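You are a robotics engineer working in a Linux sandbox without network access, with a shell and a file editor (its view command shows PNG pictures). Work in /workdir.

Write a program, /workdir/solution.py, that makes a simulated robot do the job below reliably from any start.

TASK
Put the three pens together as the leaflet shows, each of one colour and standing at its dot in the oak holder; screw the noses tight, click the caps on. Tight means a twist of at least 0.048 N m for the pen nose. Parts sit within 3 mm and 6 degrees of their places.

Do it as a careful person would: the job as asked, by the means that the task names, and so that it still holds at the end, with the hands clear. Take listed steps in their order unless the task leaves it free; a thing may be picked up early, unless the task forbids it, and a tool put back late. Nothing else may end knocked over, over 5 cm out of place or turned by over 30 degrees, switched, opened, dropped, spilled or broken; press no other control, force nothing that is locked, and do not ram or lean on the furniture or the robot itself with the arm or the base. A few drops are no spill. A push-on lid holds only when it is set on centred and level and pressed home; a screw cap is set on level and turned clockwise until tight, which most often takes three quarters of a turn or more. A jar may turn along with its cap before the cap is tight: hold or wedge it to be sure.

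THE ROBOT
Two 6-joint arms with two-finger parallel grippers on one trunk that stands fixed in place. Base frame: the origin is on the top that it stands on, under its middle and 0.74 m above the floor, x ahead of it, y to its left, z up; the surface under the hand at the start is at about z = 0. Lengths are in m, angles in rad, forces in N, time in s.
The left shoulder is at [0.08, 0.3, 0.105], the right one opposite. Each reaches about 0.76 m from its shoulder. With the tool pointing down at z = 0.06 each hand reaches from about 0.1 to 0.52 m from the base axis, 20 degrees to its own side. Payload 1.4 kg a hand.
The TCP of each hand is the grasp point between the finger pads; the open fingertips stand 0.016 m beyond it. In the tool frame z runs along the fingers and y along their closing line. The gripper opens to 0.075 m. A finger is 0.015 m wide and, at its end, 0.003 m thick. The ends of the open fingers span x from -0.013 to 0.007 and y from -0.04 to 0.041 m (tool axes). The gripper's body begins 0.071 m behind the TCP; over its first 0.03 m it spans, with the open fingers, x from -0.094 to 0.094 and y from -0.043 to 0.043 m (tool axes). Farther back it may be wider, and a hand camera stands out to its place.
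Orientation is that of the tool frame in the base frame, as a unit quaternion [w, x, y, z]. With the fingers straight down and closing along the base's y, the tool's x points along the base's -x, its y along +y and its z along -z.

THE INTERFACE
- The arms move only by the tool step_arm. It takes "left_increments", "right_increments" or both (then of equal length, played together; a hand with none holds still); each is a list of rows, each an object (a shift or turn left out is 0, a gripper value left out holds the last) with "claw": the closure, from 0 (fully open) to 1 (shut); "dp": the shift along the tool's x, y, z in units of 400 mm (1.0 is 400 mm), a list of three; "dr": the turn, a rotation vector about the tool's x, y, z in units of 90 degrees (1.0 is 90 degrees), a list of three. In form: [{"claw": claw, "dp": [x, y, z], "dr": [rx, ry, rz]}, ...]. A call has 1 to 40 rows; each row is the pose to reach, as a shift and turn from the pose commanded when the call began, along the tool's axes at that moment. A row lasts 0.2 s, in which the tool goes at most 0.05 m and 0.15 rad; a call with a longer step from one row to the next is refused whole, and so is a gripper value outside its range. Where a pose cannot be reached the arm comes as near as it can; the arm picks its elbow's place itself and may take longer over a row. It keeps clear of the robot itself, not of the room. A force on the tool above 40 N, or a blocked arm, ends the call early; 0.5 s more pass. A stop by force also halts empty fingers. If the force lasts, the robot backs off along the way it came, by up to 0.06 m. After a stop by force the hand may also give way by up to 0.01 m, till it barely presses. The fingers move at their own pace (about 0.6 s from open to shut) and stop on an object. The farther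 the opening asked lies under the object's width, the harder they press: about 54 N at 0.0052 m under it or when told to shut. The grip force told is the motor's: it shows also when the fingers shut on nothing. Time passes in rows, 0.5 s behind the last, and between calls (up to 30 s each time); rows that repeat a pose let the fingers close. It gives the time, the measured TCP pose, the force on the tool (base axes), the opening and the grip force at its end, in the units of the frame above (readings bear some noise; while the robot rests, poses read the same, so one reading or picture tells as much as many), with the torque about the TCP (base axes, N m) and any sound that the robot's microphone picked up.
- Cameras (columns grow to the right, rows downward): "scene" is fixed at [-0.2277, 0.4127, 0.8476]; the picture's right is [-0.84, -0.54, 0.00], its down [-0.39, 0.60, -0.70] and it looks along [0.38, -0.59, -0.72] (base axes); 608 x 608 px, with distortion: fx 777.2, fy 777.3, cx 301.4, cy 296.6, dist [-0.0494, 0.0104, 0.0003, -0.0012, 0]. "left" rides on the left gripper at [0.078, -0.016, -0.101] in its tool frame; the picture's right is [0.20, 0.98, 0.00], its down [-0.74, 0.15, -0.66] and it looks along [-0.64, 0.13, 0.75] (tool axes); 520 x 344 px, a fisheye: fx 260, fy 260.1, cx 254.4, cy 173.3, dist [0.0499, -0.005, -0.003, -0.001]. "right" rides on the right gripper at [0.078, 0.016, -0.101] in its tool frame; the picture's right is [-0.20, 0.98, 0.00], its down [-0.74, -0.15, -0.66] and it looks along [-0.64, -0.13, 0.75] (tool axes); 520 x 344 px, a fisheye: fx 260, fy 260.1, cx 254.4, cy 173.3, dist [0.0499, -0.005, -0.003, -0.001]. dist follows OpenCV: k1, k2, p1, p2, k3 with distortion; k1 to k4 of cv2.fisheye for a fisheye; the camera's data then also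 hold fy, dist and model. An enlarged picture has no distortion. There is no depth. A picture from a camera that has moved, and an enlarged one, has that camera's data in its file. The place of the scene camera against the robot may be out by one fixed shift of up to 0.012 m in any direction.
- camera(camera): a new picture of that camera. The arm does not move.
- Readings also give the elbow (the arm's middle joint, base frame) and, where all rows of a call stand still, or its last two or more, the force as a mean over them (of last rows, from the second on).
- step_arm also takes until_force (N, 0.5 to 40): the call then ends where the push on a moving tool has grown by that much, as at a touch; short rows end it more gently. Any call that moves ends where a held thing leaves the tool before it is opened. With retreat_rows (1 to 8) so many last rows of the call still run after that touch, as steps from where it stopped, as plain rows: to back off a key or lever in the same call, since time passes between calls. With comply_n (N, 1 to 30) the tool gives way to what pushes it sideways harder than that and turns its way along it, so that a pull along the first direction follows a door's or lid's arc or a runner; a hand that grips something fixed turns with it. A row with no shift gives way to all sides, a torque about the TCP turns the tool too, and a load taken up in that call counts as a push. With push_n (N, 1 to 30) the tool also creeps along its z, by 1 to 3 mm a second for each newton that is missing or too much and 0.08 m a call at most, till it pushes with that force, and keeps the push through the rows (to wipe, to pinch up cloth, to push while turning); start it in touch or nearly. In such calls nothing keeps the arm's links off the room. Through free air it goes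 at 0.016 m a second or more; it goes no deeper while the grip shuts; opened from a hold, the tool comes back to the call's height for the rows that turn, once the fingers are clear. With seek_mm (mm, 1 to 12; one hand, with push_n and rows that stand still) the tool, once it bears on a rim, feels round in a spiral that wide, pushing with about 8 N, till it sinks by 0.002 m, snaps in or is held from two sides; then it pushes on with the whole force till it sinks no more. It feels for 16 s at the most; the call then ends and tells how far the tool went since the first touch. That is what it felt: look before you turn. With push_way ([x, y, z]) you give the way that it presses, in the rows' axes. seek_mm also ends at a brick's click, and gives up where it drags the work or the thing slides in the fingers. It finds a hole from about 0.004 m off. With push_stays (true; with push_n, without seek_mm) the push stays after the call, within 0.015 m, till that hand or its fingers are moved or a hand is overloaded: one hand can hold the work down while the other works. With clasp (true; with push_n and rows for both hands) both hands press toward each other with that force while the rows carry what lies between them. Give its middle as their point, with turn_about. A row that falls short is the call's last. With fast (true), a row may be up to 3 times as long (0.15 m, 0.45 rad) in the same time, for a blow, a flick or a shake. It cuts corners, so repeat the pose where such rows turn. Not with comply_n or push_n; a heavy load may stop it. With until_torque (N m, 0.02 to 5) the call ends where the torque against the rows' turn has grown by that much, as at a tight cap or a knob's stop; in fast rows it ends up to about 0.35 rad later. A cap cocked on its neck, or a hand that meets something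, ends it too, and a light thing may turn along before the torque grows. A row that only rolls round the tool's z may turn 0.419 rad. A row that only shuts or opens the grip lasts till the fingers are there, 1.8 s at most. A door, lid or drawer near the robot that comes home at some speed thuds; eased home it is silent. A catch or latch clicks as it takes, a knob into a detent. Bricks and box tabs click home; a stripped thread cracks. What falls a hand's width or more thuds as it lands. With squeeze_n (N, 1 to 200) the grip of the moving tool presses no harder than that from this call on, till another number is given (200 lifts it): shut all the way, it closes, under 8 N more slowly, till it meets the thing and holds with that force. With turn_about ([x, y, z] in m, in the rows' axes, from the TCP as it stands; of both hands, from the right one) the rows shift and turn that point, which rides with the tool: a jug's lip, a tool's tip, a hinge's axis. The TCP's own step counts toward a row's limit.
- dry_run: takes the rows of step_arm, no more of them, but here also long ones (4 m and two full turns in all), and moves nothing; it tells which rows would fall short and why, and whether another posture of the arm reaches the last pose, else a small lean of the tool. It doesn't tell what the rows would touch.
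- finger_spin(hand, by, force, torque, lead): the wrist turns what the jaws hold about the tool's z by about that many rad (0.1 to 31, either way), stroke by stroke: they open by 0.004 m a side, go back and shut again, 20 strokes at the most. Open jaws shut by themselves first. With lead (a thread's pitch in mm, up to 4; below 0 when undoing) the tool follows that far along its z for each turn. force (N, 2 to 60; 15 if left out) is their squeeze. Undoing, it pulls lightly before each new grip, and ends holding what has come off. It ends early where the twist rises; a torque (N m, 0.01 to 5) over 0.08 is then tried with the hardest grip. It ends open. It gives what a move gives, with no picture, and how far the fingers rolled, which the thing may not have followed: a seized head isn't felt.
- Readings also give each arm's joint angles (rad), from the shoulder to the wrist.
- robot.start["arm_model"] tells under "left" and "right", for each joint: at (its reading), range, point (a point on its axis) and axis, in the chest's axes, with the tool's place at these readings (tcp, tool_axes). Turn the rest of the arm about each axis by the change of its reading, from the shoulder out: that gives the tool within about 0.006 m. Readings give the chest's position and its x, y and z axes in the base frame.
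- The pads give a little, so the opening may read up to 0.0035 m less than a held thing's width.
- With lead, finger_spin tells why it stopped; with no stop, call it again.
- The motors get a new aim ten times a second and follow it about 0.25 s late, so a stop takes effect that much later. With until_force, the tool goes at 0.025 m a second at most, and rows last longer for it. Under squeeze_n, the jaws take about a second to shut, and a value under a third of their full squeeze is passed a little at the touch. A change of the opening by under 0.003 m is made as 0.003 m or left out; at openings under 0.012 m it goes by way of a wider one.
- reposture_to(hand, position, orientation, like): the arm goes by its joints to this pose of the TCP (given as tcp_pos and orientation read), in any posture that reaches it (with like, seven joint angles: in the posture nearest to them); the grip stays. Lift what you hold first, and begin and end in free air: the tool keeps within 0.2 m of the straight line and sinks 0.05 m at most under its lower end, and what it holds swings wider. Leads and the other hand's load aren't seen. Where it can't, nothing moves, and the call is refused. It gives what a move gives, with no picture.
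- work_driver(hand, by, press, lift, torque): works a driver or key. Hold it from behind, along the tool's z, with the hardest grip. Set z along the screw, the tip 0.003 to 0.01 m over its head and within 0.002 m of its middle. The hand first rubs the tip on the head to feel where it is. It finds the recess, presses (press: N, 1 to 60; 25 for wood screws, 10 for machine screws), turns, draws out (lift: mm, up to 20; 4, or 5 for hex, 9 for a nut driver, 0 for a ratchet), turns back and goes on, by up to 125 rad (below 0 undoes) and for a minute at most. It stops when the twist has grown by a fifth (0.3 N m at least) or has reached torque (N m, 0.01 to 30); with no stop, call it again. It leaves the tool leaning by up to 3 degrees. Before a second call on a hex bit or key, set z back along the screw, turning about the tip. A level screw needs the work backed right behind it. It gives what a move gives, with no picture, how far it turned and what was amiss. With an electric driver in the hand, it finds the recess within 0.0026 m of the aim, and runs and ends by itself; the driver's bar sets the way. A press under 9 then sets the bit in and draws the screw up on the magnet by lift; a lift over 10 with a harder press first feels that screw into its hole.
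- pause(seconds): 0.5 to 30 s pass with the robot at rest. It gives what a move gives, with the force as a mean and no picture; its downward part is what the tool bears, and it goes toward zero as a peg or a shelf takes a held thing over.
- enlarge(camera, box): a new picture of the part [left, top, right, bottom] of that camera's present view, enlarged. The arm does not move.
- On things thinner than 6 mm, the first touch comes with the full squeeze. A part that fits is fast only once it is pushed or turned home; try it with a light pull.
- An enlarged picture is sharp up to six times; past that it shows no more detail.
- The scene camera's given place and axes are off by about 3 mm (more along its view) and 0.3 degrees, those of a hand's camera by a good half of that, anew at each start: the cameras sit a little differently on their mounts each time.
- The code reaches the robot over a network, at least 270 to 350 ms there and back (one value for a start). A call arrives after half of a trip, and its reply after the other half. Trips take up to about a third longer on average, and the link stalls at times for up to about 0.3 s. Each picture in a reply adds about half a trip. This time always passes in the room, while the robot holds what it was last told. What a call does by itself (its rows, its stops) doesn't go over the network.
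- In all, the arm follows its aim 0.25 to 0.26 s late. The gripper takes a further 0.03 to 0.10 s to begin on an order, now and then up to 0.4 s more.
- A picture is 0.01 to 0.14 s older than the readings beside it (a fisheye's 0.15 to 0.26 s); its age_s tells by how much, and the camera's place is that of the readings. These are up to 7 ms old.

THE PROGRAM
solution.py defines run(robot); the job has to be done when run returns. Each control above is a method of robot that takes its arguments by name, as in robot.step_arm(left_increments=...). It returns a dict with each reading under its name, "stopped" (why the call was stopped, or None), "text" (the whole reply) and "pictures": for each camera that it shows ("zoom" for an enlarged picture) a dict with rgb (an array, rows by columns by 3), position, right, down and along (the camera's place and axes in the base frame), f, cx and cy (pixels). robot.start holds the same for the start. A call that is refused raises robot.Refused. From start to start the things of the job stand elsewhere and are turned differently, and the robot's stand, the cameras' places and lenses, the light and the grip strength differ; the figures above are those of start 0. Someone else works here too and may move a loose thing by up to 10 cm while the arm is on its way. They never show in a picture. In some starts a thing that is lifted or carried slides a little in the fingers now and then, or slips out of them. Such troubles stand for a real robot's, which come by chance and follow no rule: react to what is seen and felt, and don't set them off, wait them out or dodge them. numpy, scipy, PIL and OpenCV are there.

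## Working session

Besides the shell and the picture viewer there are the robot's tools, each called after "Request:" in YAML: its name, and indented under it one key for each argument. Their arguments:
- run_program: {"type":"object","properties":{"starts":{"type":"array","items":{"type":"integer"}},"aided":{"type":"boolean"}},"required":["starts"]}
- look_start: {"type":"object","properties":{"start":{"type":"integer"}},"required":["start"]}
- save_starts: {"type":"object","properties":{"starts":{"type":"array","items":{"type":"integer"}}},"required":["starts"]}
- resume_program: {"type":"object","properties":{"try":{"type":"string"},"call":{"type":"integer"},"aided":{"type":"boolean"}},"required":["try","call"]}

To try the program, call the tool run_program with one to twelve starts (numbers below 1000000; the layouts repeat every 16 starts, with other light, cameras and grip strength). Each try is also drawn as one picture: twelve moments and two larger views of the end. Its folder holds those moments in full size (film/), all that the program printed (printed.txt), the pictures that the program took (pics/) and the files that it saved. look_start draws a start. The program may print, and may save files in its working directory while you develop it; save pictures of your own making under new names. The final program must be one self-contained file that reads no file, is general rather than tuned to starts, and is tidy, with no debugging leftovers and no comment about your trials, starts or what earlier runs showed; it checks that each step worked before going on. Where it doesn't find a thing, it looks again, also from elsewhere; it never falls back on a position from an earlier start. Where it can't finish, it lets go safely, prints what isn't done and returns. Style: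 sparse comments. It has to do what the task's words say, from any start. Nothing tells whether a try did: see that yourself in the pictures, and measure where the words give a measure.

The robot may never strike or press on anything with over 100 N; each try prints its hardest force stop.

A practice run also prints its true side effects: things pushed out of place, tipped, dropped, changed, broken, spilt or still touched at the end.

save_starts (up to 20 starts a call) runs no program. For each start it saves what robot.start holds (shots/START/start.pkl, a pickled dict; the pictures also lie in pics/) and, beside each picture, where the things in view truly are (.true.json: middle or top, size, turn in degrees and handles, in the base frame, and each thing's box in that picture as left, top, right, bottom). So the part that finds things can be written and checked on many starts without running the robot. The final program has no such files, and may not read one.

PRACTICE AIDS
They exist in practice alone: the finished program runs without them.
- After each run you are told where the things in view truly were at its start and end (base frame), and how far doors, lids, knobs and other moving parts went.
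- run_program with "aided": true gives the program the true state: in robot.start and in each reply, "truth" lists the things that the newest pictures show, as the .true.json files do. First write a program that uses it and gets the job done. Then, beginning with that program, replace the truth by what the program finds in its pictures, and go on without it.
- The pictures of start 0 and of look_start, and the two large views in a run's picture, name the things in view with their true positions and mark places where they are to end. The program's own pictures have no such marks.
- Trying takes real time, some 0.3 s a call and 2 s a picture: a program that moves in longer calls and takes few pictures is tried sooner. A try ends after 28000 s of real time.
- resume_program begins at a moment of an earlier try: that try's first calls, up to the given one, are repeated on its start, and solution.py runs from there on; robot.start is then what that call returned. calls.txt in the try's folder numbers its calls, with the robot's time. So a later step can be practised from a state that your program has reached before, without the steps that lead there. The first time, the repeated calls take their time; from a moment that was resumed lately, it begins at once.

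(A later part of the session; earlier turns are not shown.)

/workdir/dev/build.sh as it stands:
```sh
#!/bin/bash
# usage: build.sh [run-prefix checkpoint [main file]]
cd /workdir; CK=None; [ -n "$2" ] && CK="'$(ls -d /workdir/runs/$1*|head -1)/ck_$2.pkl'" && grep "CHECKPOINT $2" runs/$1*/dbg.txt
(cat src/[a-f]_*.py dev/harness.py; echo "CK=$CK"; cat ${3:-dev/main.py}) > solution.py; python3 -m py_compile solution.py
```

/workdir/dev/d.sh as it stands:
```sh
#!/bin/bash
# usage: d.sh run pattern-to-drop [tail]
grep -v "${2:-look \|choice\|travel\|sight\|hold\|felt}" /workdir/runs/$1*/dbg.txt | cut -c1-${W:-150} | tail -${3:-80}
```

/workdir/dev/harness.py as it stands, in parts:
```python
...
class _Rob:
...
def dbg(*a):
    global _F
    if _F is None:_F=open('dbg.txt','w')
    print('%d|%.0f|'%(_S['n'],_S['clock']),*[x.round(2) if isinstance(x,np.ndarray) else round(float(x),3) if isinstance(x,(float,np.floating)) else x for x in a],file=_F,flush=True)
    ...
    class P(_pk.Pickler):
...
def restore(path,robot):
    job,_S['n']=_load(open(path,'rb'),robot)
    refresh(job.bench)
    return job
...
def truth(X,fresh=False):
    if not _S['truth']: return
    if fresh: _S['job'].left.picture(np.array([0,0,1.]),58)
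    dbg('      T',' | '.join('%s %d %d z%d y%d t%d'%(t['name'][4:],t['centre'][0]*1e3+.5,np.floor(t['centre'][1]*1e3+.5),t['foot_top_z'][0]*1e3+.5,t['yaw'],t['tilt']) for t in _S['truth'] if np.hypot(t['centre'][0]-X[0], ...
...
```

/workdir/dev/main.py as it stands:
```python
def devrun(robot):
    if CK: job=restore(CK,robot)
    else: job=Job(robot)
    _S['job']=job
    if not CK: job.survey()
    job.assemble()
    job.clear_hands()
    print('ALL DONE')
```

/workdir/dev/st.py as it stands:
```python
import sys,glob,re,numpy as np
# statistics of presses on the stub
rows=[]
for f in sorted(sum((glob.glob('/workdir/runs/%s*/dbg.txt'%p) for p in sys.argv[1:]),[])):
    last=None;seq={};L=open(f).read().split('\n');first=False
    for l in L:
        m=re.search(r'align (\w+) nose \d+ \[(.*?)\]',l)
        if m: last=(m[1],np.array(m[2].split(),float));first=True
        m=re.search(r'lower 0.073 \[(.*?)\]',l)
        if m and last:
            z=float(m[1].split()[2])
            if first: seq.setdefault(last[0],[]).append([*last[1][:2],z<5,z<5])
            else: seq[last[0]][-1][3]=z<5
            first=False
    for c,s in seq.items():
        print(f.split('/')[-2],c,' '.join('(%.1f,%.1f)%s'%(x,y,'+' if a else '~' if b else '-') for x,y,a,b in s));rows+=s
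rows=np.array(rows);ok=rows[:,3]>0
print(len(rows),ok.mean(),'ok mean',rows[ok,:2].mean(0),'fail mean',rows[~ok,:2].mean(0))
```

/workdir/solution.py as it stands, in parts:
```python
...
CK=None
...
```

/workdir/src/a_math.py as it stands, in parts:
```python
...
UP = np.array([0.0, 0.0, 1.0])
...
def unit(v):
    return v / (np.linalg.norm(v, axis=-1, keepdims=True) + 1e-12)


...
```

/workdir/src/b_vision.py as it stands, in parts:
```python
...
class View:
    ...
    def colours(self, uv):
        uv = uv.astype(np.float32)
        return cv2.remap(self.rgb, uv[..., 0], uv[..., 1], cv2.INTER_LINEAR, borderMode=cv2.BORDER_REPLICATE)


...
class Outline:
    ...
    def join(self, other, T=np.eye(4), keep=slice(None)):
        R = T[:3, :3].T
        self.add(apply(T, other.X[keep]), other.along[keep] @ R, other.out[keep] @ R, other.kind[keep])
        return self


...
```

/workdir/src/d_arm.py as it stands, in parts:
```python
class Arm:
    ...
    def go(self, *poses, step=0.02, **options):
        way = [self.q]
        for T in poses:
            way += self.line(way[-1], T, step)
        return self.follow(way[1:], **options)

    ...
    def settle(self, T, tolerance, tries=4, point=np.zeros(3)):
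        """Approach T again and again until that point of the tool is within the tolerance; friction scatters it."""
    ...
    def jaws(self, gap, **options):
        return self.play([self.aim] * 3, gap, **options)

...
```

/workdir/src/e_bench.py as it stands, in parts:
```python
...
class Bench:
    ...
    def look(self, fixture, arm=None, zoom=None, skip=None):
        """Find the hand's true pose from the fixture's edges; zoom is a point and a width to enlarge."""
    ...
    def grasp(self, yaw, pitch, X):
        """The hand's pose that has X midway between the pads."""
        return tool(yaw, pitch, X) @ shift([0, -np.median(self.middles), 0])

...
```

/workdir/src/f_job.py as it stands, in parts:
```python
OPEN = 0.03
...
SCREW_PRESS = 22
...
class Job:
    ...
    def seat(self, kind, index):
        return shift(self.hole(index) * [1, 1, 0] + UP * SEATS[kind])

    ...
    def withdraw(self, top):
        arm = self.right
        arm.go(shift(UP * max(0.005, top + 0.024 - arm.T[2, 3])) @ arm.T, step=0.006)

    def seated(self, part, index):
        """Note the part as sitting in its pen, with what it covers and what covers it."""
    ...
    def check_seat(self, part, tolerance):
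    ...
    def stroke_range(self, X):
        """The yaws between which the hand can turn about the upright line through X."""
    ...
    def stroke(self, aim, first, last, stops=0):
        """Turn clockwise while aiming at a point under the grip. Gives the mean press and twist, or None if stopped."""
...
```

```bash
cd /workdir; cat > dev/hold.py <<'E'
import sys,glob,re,numpy as np
for f in sorted(sum((glob.glob('/workdir/runs/%s*/dbg.txt'%p) for p in sys.argv[1:]),[])):
    out=[];cur=None
    for l in open(f):
        m=re.search(r'shut (\w+) (\w+) (\S+)',l)
        if m: cur=[m[1][0]+m[2][0],[]];out.append(cur)
        m=re.search(r'  hold \[(.*?)\] \[(.*?)\]',l)
        if m and cur: cur[1].append(np.array((m[1]+' '+m[2]).split(),float))
    print(f.split('/')[-2][4:].ljust(8),' '.join('%s:%.1f/%.1f'%(n,np.abs(np.array(h)[:,:3]).max(),np.ptp(np.array(h)[:,:3],axis=0).max()) for n,h in out if h))
E
python3 dev/hold.py 044 045; grep -h "<" runs/045*/dbg.txt | grep -v "run_path\|snap" | cut -c1-200 | sed 's/^[0-9|]* *//' | sort | uniq -c; tail -12 runs/045_start7/dbg.txt | cut -c1-160 | grep -v File;  grep "^\(18[5-9]\|19.\)|" runs/045_start15/dbg.txt | cut -c1-150; ls runs/045_start15/*lost*
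```

```text
start2   gb:2.8/0.3 rb:2.7/0.7 bb:2.4/0.4 gr:3.6/0.2 rr:3.3/0.8 br:2.4/0.1 gn:1.9/0.4 rn:2.3/1.0
start3   gb:3.3/1.1 rb:4.8/0.7 bb:2.5/1.7 gr:1.2/1.0 rr:1.9/0.6 br:4.6/1.5 gn:0.9/0.5 rn:1.8/0.6 bn:2.3/0.6 gc:1.8/0.2 rc:1.5/0.2
start4   gb:1.3/0.3 rb:2.4/1.8 bb:0.9/0.2 gr:0.7/0.2 rr:3.4/2.1 br:1.4/1.4 gn:1.4/0.4 rn:0.2/0.2 bn:1.0/0.4 gc:1.4/0.0 rc:0.9/0.3 bc:1.2/0.0
start1   gb:1.5/1.4 rb:1.6/0.5 bb:1.1/0.9 gr:2.2/0.4 rr:0.6/0.2 br:1.4/1.6
start10  gb:3.6/1.2 rb:3.0/0.7 bb:3.6/0.2 gr:5.0/0.4 rr:2.5/0.6 br:3.4/0.6 gn:1.9/1.0 rn:2.0/0.7 bn:2.0/0.7
start11  gb:2.4/0.3 rb:3.1/1.0 bb:1.8/0.8 gr:0.8/0.2 rr:1.5/0.5 br:1.1/0.8 gn:1.6/0.8 rn:1.0/0.2 bn:1.2/0.3
start12  gb:2.5/0.5 rb:3.1/0.2 bb:3.7/0.3 gr:3.2/0.4 rr:4.5/3.1 br:3.8/0.1 gn:3.3/0.7 rn:3.6/0.9 bn:3.5/0.7
start13  gb:2.1/1.1 rb:2.7/0.2 bb:2.3/0.4 gr:2.5/0.2 rr:2.4/0.5 br:2.4/1.1 gn:2.2/0.4 rn:2.1/0.4 bn:2.2/0.3 gc:2.0/0.0 rc:2.3/0.1 bc:2.0/0.0
start14  gb:3.0/0.8 rb:1.1/0.5 bb:2.2/0.9 gr:4.5/0.3 rr:4.4/0.4 br:2.0/0.3 gn:2.8/1.1 rn:3.5/1.0 bn:3.4/1.3
start15  gb:1.6/0.2 rb:1.6/0.1 bb:1.8/0.2
start5   gb:5.5/0.4 rb:1.1/0.4 bb:1.6/0.5 gr:1.2/1.0 rr:4.4/2.0 br:3.0/0.5 gn:1.5/0.6 rn:1.2/0.4 bn:2.1/0.8
start6   gb:2.8/2.0 rb:2.2/0.8 bb:2.4/1.5 gr:2.1/0.2 rr:2.3/1.1 br:1.9/0.6
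start7   gb:2.8/0.4 rb:2.9/0.3 bb:4.4/1.0 gr:5.7/0.6
start8   gb:2.7/0.4 rb:2.0/0.1 bb:2.9/0.6 gr:2.6/0.5 rr:2.5/0.2 br:2.8/1.6 gn:1.6/0.7 rn:1.9/1.0 bn:0.9/0.6
start9   gb:4.0/1.6 rb:1.6/0.1 bb:1.7/0.6 gr:1.2/0.3 rr:1.3/0.9 br:3.8/1.0 gn:1.6/0.2 rn:1.6/0.4 bn:1.5/0.5 gc:1.7/0.0 rc:1.5/0.2 bc:1.8/0.0
      6 <reposture_to> ['head pan, tilt: [-0.405, 1.012]']
    136 <step_arm> ['head pan, tilt: [-0.405, 1.012]']
      1 <step_arm> ['left hand out of reach, approached as far as the arm can: row 10 (row 10: the arm would meet the other arm; sh']
      1 <step_arm> ['left hand out of reach, approached as far as the arm can: row 11 (row 11: the arm would meet the other arm; sh']
      1 <step_arm> ['stopped in row 5 (right hand): the force on the tool passed its limit at 40 N (the readings are from after the']
      1 <step_arm> ['the right tool went since the first touch: [0.0005, 0.0011, -0.0279]', 'stopped in row 3 (right hand): it sank and bears again, or is held from two sides; the commanded pose is
      1 <step_arm> ['the right tool went since the first touch: [0.0014, 0.0013, -0.0278]', 'stopped in row 3 (right hand): it sank and bears again, or is held from two sides; the commanded pose is
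    ~~~~~~~~~~~~^^
    {"nose": self.mount_nose, "cap": self.mount_cap}.get(part.kind, self.insert)(part, index)
    ~~~~~~~~~~~~~~~~~~~~~~~~~~~~~~~~~~~~~~~~~~~~~~~~~~~~~~~~~~~~~~~~~~~~~~~~~~~~^^^^^^^^^^^^^
    self.check_seat(part, 0.002)
    ~~~~~~~~~~~~~~~^^^^^^^^^^^^^
    raise Trouble(f"the {part} does not sit in its place")
<run_path>.Trouble: the green refill does not sit in its place

236|335| real time 220.209 cpu 18.64
185|280|     settled 1 [-0.19 -0.16 -1.03]
186|282| shut green refill 4.4 [ 0.    0.05 -0.92]
187|282|   look right barrel rack False 1.0 130 [-0.37  0.08  0.09  0.01 -0.    0.05]
189|285| choice right 0.0 3.557 [ 196.37 -218.17  169.28] 0.008
190|285| travel right [ 0.2  -0.22  0.17] cost 0.029 25 top 0.194
192|293|   look right holder True 0.163 21 [-6.97  0.07 -3.52 -0.78  2.98  2.75]
192|293|   look right holder True 0.163 21 [-6.97  0.07 -3.52 -0.78  2.98  2.75]
192|293| EXC Traceback (most recent call last):
192|293| real time 173.25 cpu 15.153
runs/045_start15/ov_0192_lost.jpg
```

```bash
cd /workdir; python3 - <<'E'
import glob,re,numpy as np
W=[];
for f in sorted(glob.glob('runs/045*/dbg.txt')):
    out=[]
    for l in open(f):
        if '| range' in l: out.append([])
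        m=re.search(r'stroke (\S+) press (\S+) twist (\S+) gain (\S+) depth (\S+) (\S+)',l)
        if m and float(m[6])>0: out[-1].append((float(m[1]),float(m[4])))
    for o in out:
        print(f.split('/')[1][4:].ljust(8),'free-wedged',[g for t,g in o if t<3],'end',[g for t,g in o if t>3]);W+=[g for t,g in o if t<3]
print(np.mean(W),np.std(W))
E
python3 dev/st.py 045 | cut -c1-200
```

```text
start10  free-wedged [0.0, 0.003] end [0.035, 0.092, 0.084]
start10  free-wedged [0.017, -0.008] end [0.083, 0.053, 0.057]
start10  free-wedged [-0.024, -0.013] end [0.063, 0.041, 0.052, 0.027, 0.038, 0.066]
start11  free-wedged [-0.009, -0.014] end [0.041, 0.071, 0.044, 0.056]
start11  free-wedged [-0.005, -0.01] end [0.068, 0.039, 0.073]
start11  free-wedged [-0.011, -0.001] end [0.034, 0.034, 0.055, 0.049, 0.049, 0.039, 0.034, 0.089]
start12  free-wedged [0.014, -0.001] end [0.061, 0.024, 0.054, 0.058]
start12  free-wedged [-0.013, -0.012] end [0.063, 0.067]
start12  free-wedged [-0.02, -0.025] end [0.055, 0.053, 0.055, 0.03, 0.041, 0.063, 0.034, 0.036, 0.06]
start13  free-wedged [0.0, -0.01] end [0.025, 0.065, 0.04, 0.08]
start13  free-wedged [-0.002, -0.017] end [0.074, 0.05, 0.059]
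start13  free-wedged [-0.021, -0.017] end [0.037, 0.035, 0.068, 0.04, 0.065]
start14  free-wedged [-0.01, -0.018] end [0.051, 0.075, 0.088]
start14  free-wedged [-0.023, -0.015] end [0.04, 0.036, 0.025, 0.086, 0.055, 0.026, 0.068]
start14  free-wedged [-0.013, -0.008] end [0.043, 0.049, 0.047, 0.058, 0.033, 0.06]
start5   free-wedged [-0.001, -0.008] end [0.047, 0.077, 0.064]
start5   free-wedged [-0.005, -0.003] end [0.057, 0.073]
start5   free-wedged [0.001, 0.01] end [0.091, 0.056]
start8   free-wedged [-0.019, -0.015] end [0.055, 0.069, 0.072]
start8   free-wedged [0.005, 0.002] end [0.038, 0.049, 0.027, 0.048, 0.054, 0.053, 0.048, 0.034, 0.054, 0.091, 0.06]
start8   free-wedged [-0.01, -0.015] end [0.064, 0.026, 0.061]
start9   free-wedged [0.0, -0.001] end [0.054, 0.059, 0.04, 0.055]
start9   free-wedged [0.013, -0.007] end [0.066, 0.054, 0.038, 0.074]
start9   free-wedged [-0.005, -0.015] end [0.057, 0.036, 0.07]
-0.007479166666666666 0.009814932465664528
045_start10 green (-0.4,-0.4)- (-0.0,-0.2)- (-0.2,0.1)- (-0.2,-0.5)- (0.4,-0.3)- (0.1,-0.4)- (-0.2,0.0)- (-0.0,-0.3)- (0.6,0.1)~
045_start10 red (-0.1,0.5)+
045_start10 blue (-0.3,-0.3)- (0.1,-0.4)+
045_start11 green (-0.3,0.2)+
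045_start11 red (-0.0,-0.3)+
045_start11 blue (0.1,-0.3)+
045_start12 green (0.1,0.5)+
045_start12 red (-0.0,-0.1)+
045_start12 blue (0.3,0.5)+
045_start13 green (-0.1,-0.5)+
045_start13 red (0.2,-0.4)- (-0.1,-0.4)~
045_start13 blue (0.1,-0.0)+
045_start14 green (-0.3,-0.3)- (0.0,-0.4)- (-0.3,-0.2)+
045_start14 red (0.0,-0.3)+
045_start14 blue (-0.1,-0.1)- (-0.0,-0.1)- (0.0,-0.5)- (0.2,-0.1)- (-0.3,-0.2)- (0.0,0.1)- (0.2,0.2)- (-0.1,-0.1)~
045_start5 green (0.2,0.3)- (0.0,0.1)+
045_start5 red (-0.1,0.4)+
045_start5 blue (0.4,-0.2)+
045_start8 green (0.2,0.5)+
045_start8 red (-0.2,-0.1)+
045_start8 blue (-0.1,0.2)+
045_start9 green (0.3,0.2)+
045_start9 red (-0.0,0.4)+
045_start9 blue (-0.3,0.1)+
44 0.5454545454545454 ok mean [0.02833333 0.02833333] fail mean [-0.0345 -0.1835]
```

View /workdir/runs/045_start15/ov_0192_lost.jpg

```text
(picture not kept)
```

```bash
cd /workdir; grep -h "look right holder True\|look left holder True" runs/04[45]*/dbg.txt | awk '{print $3,$6}' | sort -k2 -n | head -12; grep -h "look" runs/04[45]*/dbg.txt | sed 's/ rack/_rack/' | awk '{k=$3" "$4" "$5; n[k]++; if(!(k in m)||$6<m[k])m[k]=$6; if(!(k in c)||$7<c[k])c[k]=$7; if($6<0.62)low[k]++} END{for(k in n)print k,n[k],m[k],c[k],low[k]}'; grep -h CHECK\  runs/04[45]*/dbg.txt | tr -d '[]' | awk '{k=$4; n[k]++; a=$5<0?-$5:$5; b=$6<0?-$6:$6; if(a>A[k])A[k]=a; if(b>B[k])B[k]=b; if($7>C[k])C[k]=$7; if(!(k in S)||$8<S[k])S[k]=$8} END{for(k in n)print k,n[k],"side",A[k],"up",B[k],"lean",C[k],"share",S[k]}'; grep -l "head pan" runs/045*/dbg.txt;  grep -B3 -A3 "out of reach" runs/045*/dbg.txt | cut -c1-220
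```

```text
right 0.163
right 0.163
left 0.819
right 0.851
left 0.863
right 0.863
left 0.866
right 0.872
left 0.874
right 0.876
left 0.877
right 0.879
right barrel_rack True 86 0.767 120 
left holder True 59 0.819 163 
right barrel_rack False 344 0.809 104 
right cap_rack False 180 0.526 68 10
right cap_rack True 46 0.586 145 3
left holder False 760 0.772 120 
right holder True 157 0.163 21 2
line 825, in 1 look  
right holder False 1065 0.795 73 
   1   1
barrel 45 side 1.73 up 0.84 lean 2.22 share 0.917
cap 11 side 2.62 up 0.65 lean 0.896 share 0.708
nose 32 side 2.37 up 0.75 lean 1.595 share 0.707
refill 40 side 3.84 up 1.14 lean 1.686 share 0.812
runs/045_start6/dbg.txt
runs/045_start10/dbg.txt-355|566| CHECKPOINT 06 call 355
runs/045_start10/dbg.txt-356|566| choice left 0.34 -80.343 [159.69   9.26 145.  ] 0.008
runs/045_start10/dbg.txt-358|566| travel left [0.16 0.01 0.14] cost 0.012 12 top 0.148
runs/045_start10/dbg.txt:359|571|   <step_arm> ['left hand out of reach, approached as far as the arm can: row 11 (row 11: the arm would meet the other arm; sh']
runs/045_start10/dbg.txt-361|572|   look left holder True 0.909 179 [ 3.2   0.2  -2.47  0.75 -0.57 -0.02]
runs/045_start10/dbg.txt-362|572| choice right 0.361 -87.397 [ 157.11 -395.51  103.  ] 0.008
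runs/045_start10/dbg.txt-363|572| travel right [ 0.16 -0.4   0.1 ] cost 0.034 33 top 0.169
--
runs/045_start11/dbg.txt-345|528| CHECKPOINT 06 call 345
runs/045_start11/dbg.txt-346|528| choice left 0.25 -84.228 [162.13   0.25 145.  ] 0.008
runs/045_start11/dbg.txt-347|528| travel left [0.16 0.   0.14] cost 0.01 10 top 0.143
runs/045_start11/dbg.txt:348|533|   <step_arm> ['left hand out of reach, approached as far as the arm can: row 10 (row 10: the arm would meet the other arm; sh']
runs/045_start11/dbg.txt-350|534|   look left holder True 0.893 175 [ 1.16  0.87 -3.38  0.34  0.23 -0.07]
runs/045_start11/dbg.txt-351|534| choice right 0.329 -91.291 [ 145.04 -400.2   103.  ] 0.008
runs/045_start11/dbg.txt-352|534| travel right [ 0.15 -0.4   0.1 ] cost 0.035 33 top 0.173
```

```bash
cd /workdir; python3 - <<'E'
import glob,re,numpy as np,pickle
np.set_printoptions(precision=2,suppress=True,linewidth=170)
for s in (8,12):
    L=pickle.load(open('runs/045_start%d/log.pkl'%s,'rb'));D={n:r for n,name,k,r in L}
    for l in open('runs/045_start%d/dbg.txt'%s):
        m=re.search(r'^(\d+)\|.*stroke (\S+) press (\S+) twist (\S+) gain (\S+) depth (\S+) (\S+)',l)
        if '| range' in l: print(l.strip())
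        if m and float(m[7])>0:
            n=int(m[1]);R=[D[i] for i in range(n-8,n)]
            F=np.array([r['right_wrist_force'] for r in R]);P=np.array([r['right_tcp_pos'] for r in R])
            print(s,m[2],'gain',m[5],'w',m[7],'F',F.mean(0),'P',P.mean(0)*1e3)
H={}
for f in sorted(glob.glob('runs/04[45]*/dbg.txt')):
    for l in open(f):
        m=re.search(r'shut (\w+) (\w+) (\S+)',l)
        if m: kind=m[2];first=True
        m=re.search(r'  hold \[(.*?)\] \[(.*?)\]',l)
        if m and first: H.setdefault(kind,[]).append(np.array((m[1]+' '+m[2]).split(),float));first=False
for k,h in H.items(): h=np.array(h);print(k,len(h),'mean',h.mean(0),'min',h.min(0),'max',h.max(0))
E
```

```text
412|628| range [-88.62  16.39]
8 2.042 gain -0.019 w 0.02 F [ 1.05 -3.98 23.11] P [ 186.28 -216.35   95.96]
8 2.333 gain -0.015 w 0.02 F [ 1.1  -3.81 23.16] P [ 186.2  -216.31   96.81]
8 4.083 gain 0.055 w 0.02 F [ 0.94 -4.28 24.38] P [ 186.09 -217.     97.01]
8 4.375 gain 0.069 w 0.021 F [ 1.32 -4.54 21.91] P [ 186.31 -215.83   96.05]
8 4.667 gain 0.072 w 0.023 F [ 1.86 -4.76 20.66] P [ 186.31 -215.68   95.51]
664|1073| range [-28.61  91.4 ]
8 2.0 gain 0.005 w 0.02 F [ 1.71 -1.84 22.36] P [ 185.19 -152.5    96.37]
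8 2.333 gain 0.002 w 0.02 F [ 1.65 -1.98 22.93] P [ 184.74 -152.39   96.8 ]
8 4.0 gain 0.038 w 0.019 F [ 1.34 -1.65 23.43] P [ 185.   -153.62   97.79]
8 4.333 gain 0.049 w 0.021 F [ 2.39 -2.14 22.97] P [ 184.81 -152.5    97.72]
8 4.667 gain 0.027 w 0.023 F [ 2.4  -2.34 20.71] P [ 185.64 -151.8    96.17]
8 5.0 gain 0.048 w 0.025 F [ 2.98 -1.78 21.21] P [ 185.56 -151.21   95.49]
8 5.333 gain 0.054 w 0.027 F [ 2.64 -2.91 22.57] P [ 184.67 -150.97   96.59]
8 5.667 gain 0.053 w 0.028 F [ 3.23 -2.67 20.8 ] P [ 184.03 -150.9    95.23]
8 6.0 gain 0.048 w 0.028 F [ 3.42 -2.73 21.86] P [ 185.04 -150.39   95.52]
8 6.333 gain 0.034 w 0.028 F [ 3.44 -2.3  23.84] P [ 184.24 -150.91   97.56]
8 6.667 gain 0.054 w 0.028 F [ 3.41 -2.93 21.77] P [ 185.35 -149.98   96.57]
8 7.0 gain 0.091 w 0.028 F [ 2.93 -2.52 22.1 ] P [ 184.61 -150.6    97.09]
8 7.333 gain 0.06 w 0.028 F [ 3.06 -2.83 21.81] P [ 184.5  -150.73   96.61]
1007|1722| range [-28.61  91.4 ]
8 2.0 gain -0.01 w 0.02 F [ 2.76 -2.48 22.57] P [184.57 -87.72  97.43]
8 2.333 gain -0.015 w 0.02 F [ 2.16 -1.84 22.55] P [183.64 -87.95  98.26]
8 4.0 gain 0.064 w 0.019 F [ 2.19 -1.56 21.94] P [185.27 -88.17  96.95]
8 4.333 gain 0.026 w 0.021 F [ 2.66 -1.36 21.47] P [184.36 -87.2   96.54]
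8 4.667 gain 0.061 w 0.023 F [ 2.76 -2.31 22.39] P [184.36 -87.16  97.04]
391|576| range [-30.2  89.8]
12 2.0 gain 0.014 w 0.02 F [ 0.95 -0.64 21.51] P [ 186.89 -224.69   95.09]
12 2.333 gain -0.001 w 0.02 F [ 1.35 -1.38 22.02] P [ 186.47 -224.55   95.62]
12 4.0 gain 0.061 w 0.019 F [ 1.02 -0.7  23.61] P [ 186.15 -225.23   94.95]
12 4.333 gain 0.024 w 0.021 F [ 1.35 -1.4  22.41] P [ 185.91 -224.91   95.05]
12 4.667 gain 0.054 w 0.023 F [ 1.41 -1.4  22.69] P [ 186.01 -224.     95.21]
12 5.0 gain 0.058 w 0.025 F [ 1.74 -1.75 21.46] P [ 185.69 -223.9    95.41]
624|1002| range [-30.2  89.8]
12 2.0 gain -0.013 w 0.02 F [ 2.2  -1.06 22.72] P [ 186.18 -162.84   95.7 ]
12 2.333 gain -0.012 w 0.02 F [ 2.15 -1.35 22.18] P [ 185.64 -162.74   95.62]
12 4.0 gain 0.063 w 0.019 F [ 1.79 -0.9  22.15] P [ 186.91 -163.41   95.82]
12 4.333 gain 0.067 w 0.021 F [ 2.06 -1.34 22.28] P [ 186.12 -162.82   95.69]
837|1404| range [-30.2  89.8]
12 2.0 gain -0.02 w 0.02 F [ 2.81 -1.19 22.95] P [ 186.56 -100.41   96.19]
12 2.333 gain -0.025 w 0.02 F [ 3.01 -1.06 21.8 ] P [ 187.2  -100.29   95.42]
12 4.0 gain 0.055 w 0.019 F [ 2.58 -0.91 22.5 ] P [ 187.07 -101.     95.58]
12 4.333 gain 0.053 w 0.021 F [ 3.01 -1.35 22.19] P [ 186.86 -100.97   95.51]
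12 4.667 gain 0.055 w 0.023 F [ 3.69 -0.98 22.3 ] P [187.49 -99.95  95.65]
12 5.0 gain 0.03 w 0.025 F [ 3.91 -1.61 22.99] P [ 185.46 -100.55   96.71]
12 5.333 gain 0.041 w 0.027 F [ 3.7  -1.23 21.31] P [186.69 -99.28  95.39]
12 5.667 gain 0.063 w 0.028 F [ 4.06 -2.14 21.79] P [185.54 -99.7   95.11]
12 6.0 gain 0.034 w 0.028 F [ 4.04 -2.01 21.54] P [187.05 -99.14  95.25]
12 6.333 gain 0.036 w 0.028 F [ 4.55 -1.7  22.41] P [186.19 -99.15  96.06]
12 6.667 gain 0.06 w 0.028 F [ 4.49 -1.9  22.46] P [186.09 -99.42  95.93]
barrel 45 mean [ -1.78   0.49  -0.81 -19.96   0.01 -53.7 ] min [ -5.1   -1.92  -3.86 -22.42  -0.87 -54.43] max [  0.74   3.68   1.11 -17.9    0.54 -52.73]
refill 40 mean [ -1.4    0.29   0.68 -19.56   0.06 -53.85] min [ -5.74  -2.34  -3.25 -20.9   -0.13 -54.35] max [  2.51   3.81   4.23 -18.16   0.3  -53.35]
nose 32 mean [ -1.09   0.63  -0.32   0.03  -0.02 -57.3 ] min [ -3.54  -1.99  -1.61  -0.32  -0.53 -57.3 ] max [  1.33   3.51   1.32   0.45   0.42 -57.3 ]
cap 11 mean [ -0.86   0.97  -0.69 -10.26   0.03 -56.37] min [ -1.77  -0.33  -1.46 -11.7   -0.14 -56.56] max [  0.27   2.18   0.04  -9.16   0.21 -56.09]
```

```bash
cd /workdir; cat > dev/x8.py <<'E'
def devrun(robot):
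    job=restore(CK,robot);_S['job']=job
    self=job;arm,bench=job.right,job.bench;index=[i for i in range(3) if bench.holder.colours['dot'][i]==bench.held.colour][0];nose=bench.held
    X = self.seat("nose", index)[:3, 3] + UP * (nose.grip + 0.001)
    low, high = self.stroke_range(X)
    self.stroke(X - UP * 0.012, self.yaw, low)
    bench.held = None
    self.seated(nose, index)
    sideways = np.cross(UP, unit((X - arm.kin.base) * [1, 1, 0]))
    depth=0.02;free=[]
    for k,wedge in enumerate([0]*11+[0.03,0.03,0.04,0.04,0.05,0.05,0.06,0.06,0.075,0.075,0.09,0.09]):
        arm.jaws(OPEN);G = bench.grasp(high, 0, X);arm.go(G);bench.look(bench.holder);arm.settle(G, 0.0015);arm.jaws(0, squeeze_n=54)
        m=wedge>0 or k in(2,3,4)
        felt = self.stroke(X - UP * depth + sideways * wedge, high, low, 8 * m)
        if felt is None: depth*=0.85;continue
        press,twist=felt
        if k in(2,3,4): free.append(twist)
        dbg('stroke',k,'press',press,'gain',twist-np.mean(free or [0]),'w',wedge,'F',arm.force)
        if m: truth(X,True)
        depth = min(0.04, depth * np.clip((SCREW_PRESS / max(press, 1)) ** 0.6, 0.8, 1.2))
    arm.jaws(OPEN);self.withdraw(0.114);self.check_seat(nose,0.0015)
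E
dev/build.sh 045_start8 on_red dev/x8.py
```

```text
656|1073| CHECKPOINT on_red call 656
```

Request:
resume_program:
  try: "045_start8"
  call: 656
  aided: true

```text
start 8: the program ran to its end; ended at 1526 s after 220 calls; force stops 0; side effects: none; picture: runs/046_start8/film.png
truly, at the start (base frame, m): pen barrel middle [0.217, 0.075, 0.043], turned -90.0 degrees; pen refill middle [0.153, 0.025, 0.057], turned -90.0 degrees; pen barrel middle [0.217, 0.025, 0.043], turned -90.0 degrees; pen refill middle [0.153, 0.075, 0.057], turned -90.0 degrees; pen barrel middle [0.217, 0.125, 0.043], turned -90.0 degrees; pen refill middle [0.153, 0.125, 0.057], turned -90.0 degrees; pen nose middle [0.153, -0.445, 0.03], turned -90.0 degrees; pen cap middle [0.218, -0.395, 0.042], turned -90.0 degrees; pen nose middle [0.153, -0.345, 0.03], turned -90.0 degrees; pen cap middle [0.218, -0.345, 0.042], turned -90.0 degrees; pen nose middle [0.153, -0.395, 0.03], turned -90.0 degrees; pen cap middle [0.218, -0.445, 0.042], turned -90.0 degrees; magazine file middle [0.475, -0.68, 0.155], turned -92.0 degrees; leaflet middle [0.439, -0.223, 0.133], turned -85.0 degrees
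truly, at the end (base frame, m): pen barrel middle [0.193, -0.095, 0.044], turned -88.0 degrees; pen refill middle [0.193, -0.095, 0.062], turned -119.0 degrees; pen barrel middle [0.193, -0.16, 0.044], turned -23.0 degrees; pen refill middle [0.193, -0.161, 0.062], turned -83.0 degrees; pen barrel middle [0.193, -0.225, 0.044], turned -106.0 degrees; pen refill middle [0.194, -0.225, 0.062], turned -61.0 degrees; pen nose middle [0.153, -0.445, 0.03], turned -90.0 degrees; pen cap middle [0.218, -0.395, 0.042], turned -90.0 degrees; pen nose middle [0.193, -0.16, 0.09], turned 67.0 degrees; pen cap middle [0.218, -0.345, 0.042], turned -90.0 degrees; pen nose middle [0.193, -0.225, 0.09], turned 127.0 degrees; pen cap middle [0.218, -0.445, 0.042], turned -90.0 degrees; leaflet middle [0.439, -0.223, 0.133], turned -85.0 degrees
```

```bash
cd /workdir; W=190 dev/d.sh 046 'look \|settled\|sight' 200 | awk '/felt/{sub(/.*\] \[/,"[");f=$0;next} /stroke/{printf "%s %s",$0,f; getline; if($0~/ T /){sub(/.* T /,""); gsub(/refill[^|]*\|/,""); print " ",$0} else {print ""; if($0!~/felt/)print}; next} {print}' | tail -22
```

```text
722|1199| stroke 4 press 22.512 gain 0.0 w 0 F [ 0.2 -0.3  3.3] [0.08 0.08 0.11 0.06 0.06 0.09 0.1  0.09] 24.724  barrel 192 -159 z6 y-118 t2 |  nose 190 -159 z73 y74 t2
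729|1216| stroke 5 press 21.0 gain -0.003 w 0 F [ 0.5 -0.7  4.2] [0.08] 25.26
735|1233| stroke 6 press 22.5 gain -0.023 w 0 F [-0.2 -1.4  4.5] [0.08] 25.26
742|1252| stroke 7 press 20.2 gain -0.003 w 0 F [-0.7 -0.7  3.5] [0.08] 25.26
748|1269| stroke 8 press 24.3 gain 0.007 w 0 F [-1.1 -1.5  4.4] [0.08] 25.26
754|1286| stroke 9 press 22.4 gain 0.087 w 0 F [ 0.3 -0.5  3. ] [0.08] 25.26
760|1303| stroke 10 press 21.7 gain 0.057 w 0 F [ 0.3 -1.6  5. ] [0.08] 25.26
773|1330| stroke 11 press 23.625 gain 0.049 w 0.03 F [-0.4 -1.6  4.7] [0.08] 25.26  barrel 191 -159 z6 y-94 t5 |  nose 188 -157 z71 y-3 t6
787|1358| stroke 12 press 21.525 gain 0.057 w 0.03 F [ 0.  -2.3  3. ] [0.12 0.19 0.18 0.11 0.17 0.15 0.13 0.07] 47.188  barrel 192 -159 z5 y174 t4 |  nose 189 -157 z71 y-96 t5
801|1386| stroke 13 press 20.55 gain 0.079 w 0.04 F [-0.8 -2.3  3.4] [0.19 0.2  0.19 0.13 0.07 0.13 0.23 0.16] 60.452  barrel 191 -159 z5 y96 t5 |  nose 188 -156 z71 y-174 t6
815|1414| stroke 14 press 23.262 gain 0.082 w 0.04 F [-0.7 -2.2  5.8] [0.21 0.18 0.11 0.21 0.2  0.07 0.2  0.14] 65.943  barrel 191 -159 z5 y-2 t5 |  nose 188 -156 z71 y88 t6
821|1428|   <step_arm> ['right hand out of reach, approached as far as the arm can: row 17 (row 17: the arm would meet the other arm; s']
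827|1439|   <step_arm> ['right hand out of reach, approached as far as the arm can: row 19 (row 19: the arm would meet the other arm; s']
835|1454|   <step_arm> ['right hand out of reach, approached as far as the arm can: row 17 (row 17: the arm would meet the other arm; s']
843|1469|   <step_arm> ['right hand out of reach, approached as far as the arm can: row 17 (row 17: the arm would meet the other arm; s']
852|1486|   <step_arm> ['right hand out of reach, approached as far as the arm can: row 17 (row 17: the arm would meet the other arm; s']
858|1496|   <step_arm> ['right hand out of reach, approached as far as the arm can: row 17 (row 17: the arm would meet the other arm; s']
865|1509|   <step_arm> ['right hand out of reach, approached as far as the arm can: row 17 (row 17: the arm would meet the other arm; s']
871|1520|   <step_arm> ['right hand out of reach, approached as far as the arm can: row 18 (row 18: the arm would meet the other arm; s']
876|1525| CHECK red nose [1.89 0.34] 0.913 0.927
876|1525|       T barrel 193 -160 z6 y-23 t0 | refill 193 -161 z10 y-83 t0 | nose 193 -160 z72 y67 t0
876|1525| real time 214.992 cpu 3.65
```

```bash
cd /workdir; sed -i 's/sideways = np.cross(UP, unit/sideways = -np.cross(UP, unit/' dev/x8.py; dev/build.sh 045_start8 on_red dev/x8.py
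```

```text
656|1073| CHECKPOINT on_red call 656
```

Request:
resume_program:
  try: "045_start8"
  call: 656
  aided: true

```text
start 8: the program ran to its end; ended at 1670 s after 278 calls; force stops 0; side effects: none; picture: runs/047_start8/film.png
truly, at the start (base frame, m): pen barrel middle [0.217, 0.075, 0.043], turned -90.0 degrees; pen refill middle [0.153, 0.025, 0.057], turned -90.0 degrees; pen barrel middle [0.217, 0.025, 0.043], turned -90.0 degrees; pen refill middle [0.153, 0.075, 0.057], turned -90.0 degrees; pen barrel middle [0.217, 0.125, 0.043], turned -90.0 degrees; pen refill middle [0.153, 0.125, 0.057], turned -90.0 degrees; pen nose middle [0.153, -0.445, 0.03], turned -90.0 degrees; pen cap middle [0.218, -0.395, 0.042], turned -90.0 degrees; pen nose middle [0.153, -0.345, 0.03], turned -90.0 degrees; pen cap middle [0.218, -0.345, 0.042], turned -90.0 degrees; pen nose middle [0.153, -0.395, 0.03], turned -90.0 degrees; pen cap middle [0.218, -0.445, 0.042], turned -90.0 degrees; magazine file middle [0.475, -0.68, 0.155], turned -92.0 degrees; leaflet middle [0.439, -0.223, 0.133], turned -85.0 degrees
truly, at the end (base frame, m): pen barrel middle [0.193, -0.095, 0.044], turned -88.0 degrees; pen refill middle [0.193, -0.095, 0.062], turned -119.0 degrees; pen barrel middle [0.193, -0.16, 0.044], turned -158.0 degrees; pen refill middle [0.193, -0.16, 0.062], turned 155.0 degrees; pen barrel middle [0.193, -0.225, 0.044], turned -106.0 degrees; pen refill middle [0.194, -0.225, 0.062], turned -61.0 degrees; pen nose middle [0.153, -0.445, 0.03], turned -90.0 degrees; pen cap middle [0.218, -0.395, 0.042], turned -90.0 degrees; pen nose middle [0.193, -0.16, 0.09], turned -67.0 degrees; pen cap middle [0.218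, -0.345, 0.042], turned -90.0 degrees; pen nose middle [0.193, -0.225, 0.09], turned 127.0 degrees; pen cap middle [0.218, -0.445, 0.042], turned -90.0 degrees; leaflet middle [0.439, -0.223, 0.133], turned -85.0 degrees
```

```bash
cd /workdir; grep "stroke\|felt\| T \|<\|CHECK" runs/047*/dbg.txt | sed 's/felt \[[^]]*\]//; s/refill[^|]*|//' | cut -c1-150 | tail -42
```

```text
753|1286|     [0.14] 28.71
754|1287| stroke 9 press 20.5 gain 0.049 w 0 F [-1.5 -1.4  2.9]
759|1303|     [0.16] 40.856
760|1304| stroke 10 press 22.1 gain 0.069 w 0 F [-0.1 -0.3  4. ]
772|1330|     [0.17 0.11 0.11 0.19 0.15 0.11 0.21 0.2 ] 28.468
773|1331| stroke 11 press 22.05 gain 0.065 w 0.03 F [-0.1  0.9  3.9]
774|1331|       T barrel 194 -161 z5 y-94 t4 |  nose 196 -165 z71 y-4 t5
787|1360|     [0.12 0.15 0.15 0.13 0.12 0.11 0.23 0.14] 25.325
788|1361| stroke 12 press 19.925 gain 0.052 w 0.03 F [-0.9  0.8  3.6]
789|1361|       T barrel 194 -161 z5 y178 t4 |  nose 196 -164 z71 y-92 t5
801|1388|     [0.08 0.08 0.14 0.2  0.15 0.11 0.11 0.25] 29.266
802|1390| stroke 13 press 19.262 gain 0.049 w 0.04 F [-1.   1.6  2.8]
803|1390|       T barrel 194 -162 z5 y101 t6 |  nose 198 -166 z71 y-169 t7
815|1417|     [0.23 0.2  0.16 0.14 0.05 0.15 0.26 0.16] 19.276
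816|1418| stroke 14 press 20.463 gain 0.078 w 0.04 F [-0.7  0.2  2.6]
817|1418|       T barrel 194 -162 z6 y47 t5 |  nose 196 -165 z71 y138 t6
829|1447|     [0.11 0.13 0.06 0.23 0.27 0.21 0.17 0.09] 7.399
830|1448| stroke 15 press 20.163 gain 0.068 w 0.05 F [-1.5  1.1  2.4]
831|1448|       T barrel 194 -162 z5 y-12 t6 |  nose 197 -166 z71 y78 t7
843|1476|     [0.21 0.25 0.17 0.25 0.25 0.15 0.25 0.26] 24.671
844|1477| stroke 16 press 21.863 gain 0.132 w 0.05 F [-1.2  2.   1.2]
845|1477|       T barrel 194 -162 z6 y-82 t6 |  nose 197 -166 z71 y9 t7
858|1508|     [0.17 0.27 0.21 0.31 0.28 0.37 0.44 0.38] 9.656
859|1509| stroke 17 press 20.163 gain 0.212 w 0.06 F [-1.6  2.3 -0.6]
860|1509|       T barrel 194 -161 z6 y-85 t4 |  nose 196 -165 z72 y5 t5
872|1537|     [0.2  0.25 0.2  0.28 0.18 0.18 0.36 0.38] 14.89
873|1538| stroke 18 press 21.363 gain 0.162 w 0.06 F [-2.1  2.   1.1]
874|1538|       T barrel 194 -162 z6 y-123 t5 |  nose 197 -165 z71 y-33 t6
886|1568|     [0.22 0.14 0.22 0.15 0.28 0.31 0.43 0.33] -5.39
887|1569| stroke 19 press 18.425 gain 0.169 w 0.075 F [-3.1  4.   0.8]
888|1569|       T barrel 194 -162 z6 y-135 t5 |  nose 197 -166 z71 y-45 t7
900|1599|     [0.07 0.21 0.31 0.2  0.21 0.25 0.31 0.27] -0.37
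901|1600| stroke 20 press 22.713 gain 0.138 w 0.075 F [-0.8  1.8  1. ]
902|1600|       T barrel 195 -162 z5 y-165 t6 |  nose 198 -167 z71 y-75 t8
914|1631|     [0.21 0.21 0.22 0.41 0.3  0.32 0.42 0.22] -8.931
915|1632| stroke 21 press 19.7 gain 0.198 w 0.09 F [-2.3  2.9  0.3]
916|1632|       T barrel 195 -162 z6 y-163 t7 |  nose 198 -167 z71 y-73 t8
928|1663|     [0.18 0.17 0.23 0.4  0.32 0.35 0.42 0.26] -7.23
929|1664| stroke 22 press 20.087 gain 0.2 w 0.09 F [-1.6  4.2  1.1]
930|1664|       T barrel 195 -162 z6 y-162 t7 |  nose 198 -167 z71 y-73 t8
934|1669| CHECK red nose [1.93 0.37] 1.005 0.915
934|1669|       T barrel 193 -160 z6 y-158 t0 |  nose 193 -160 z72 y-67 t0
```

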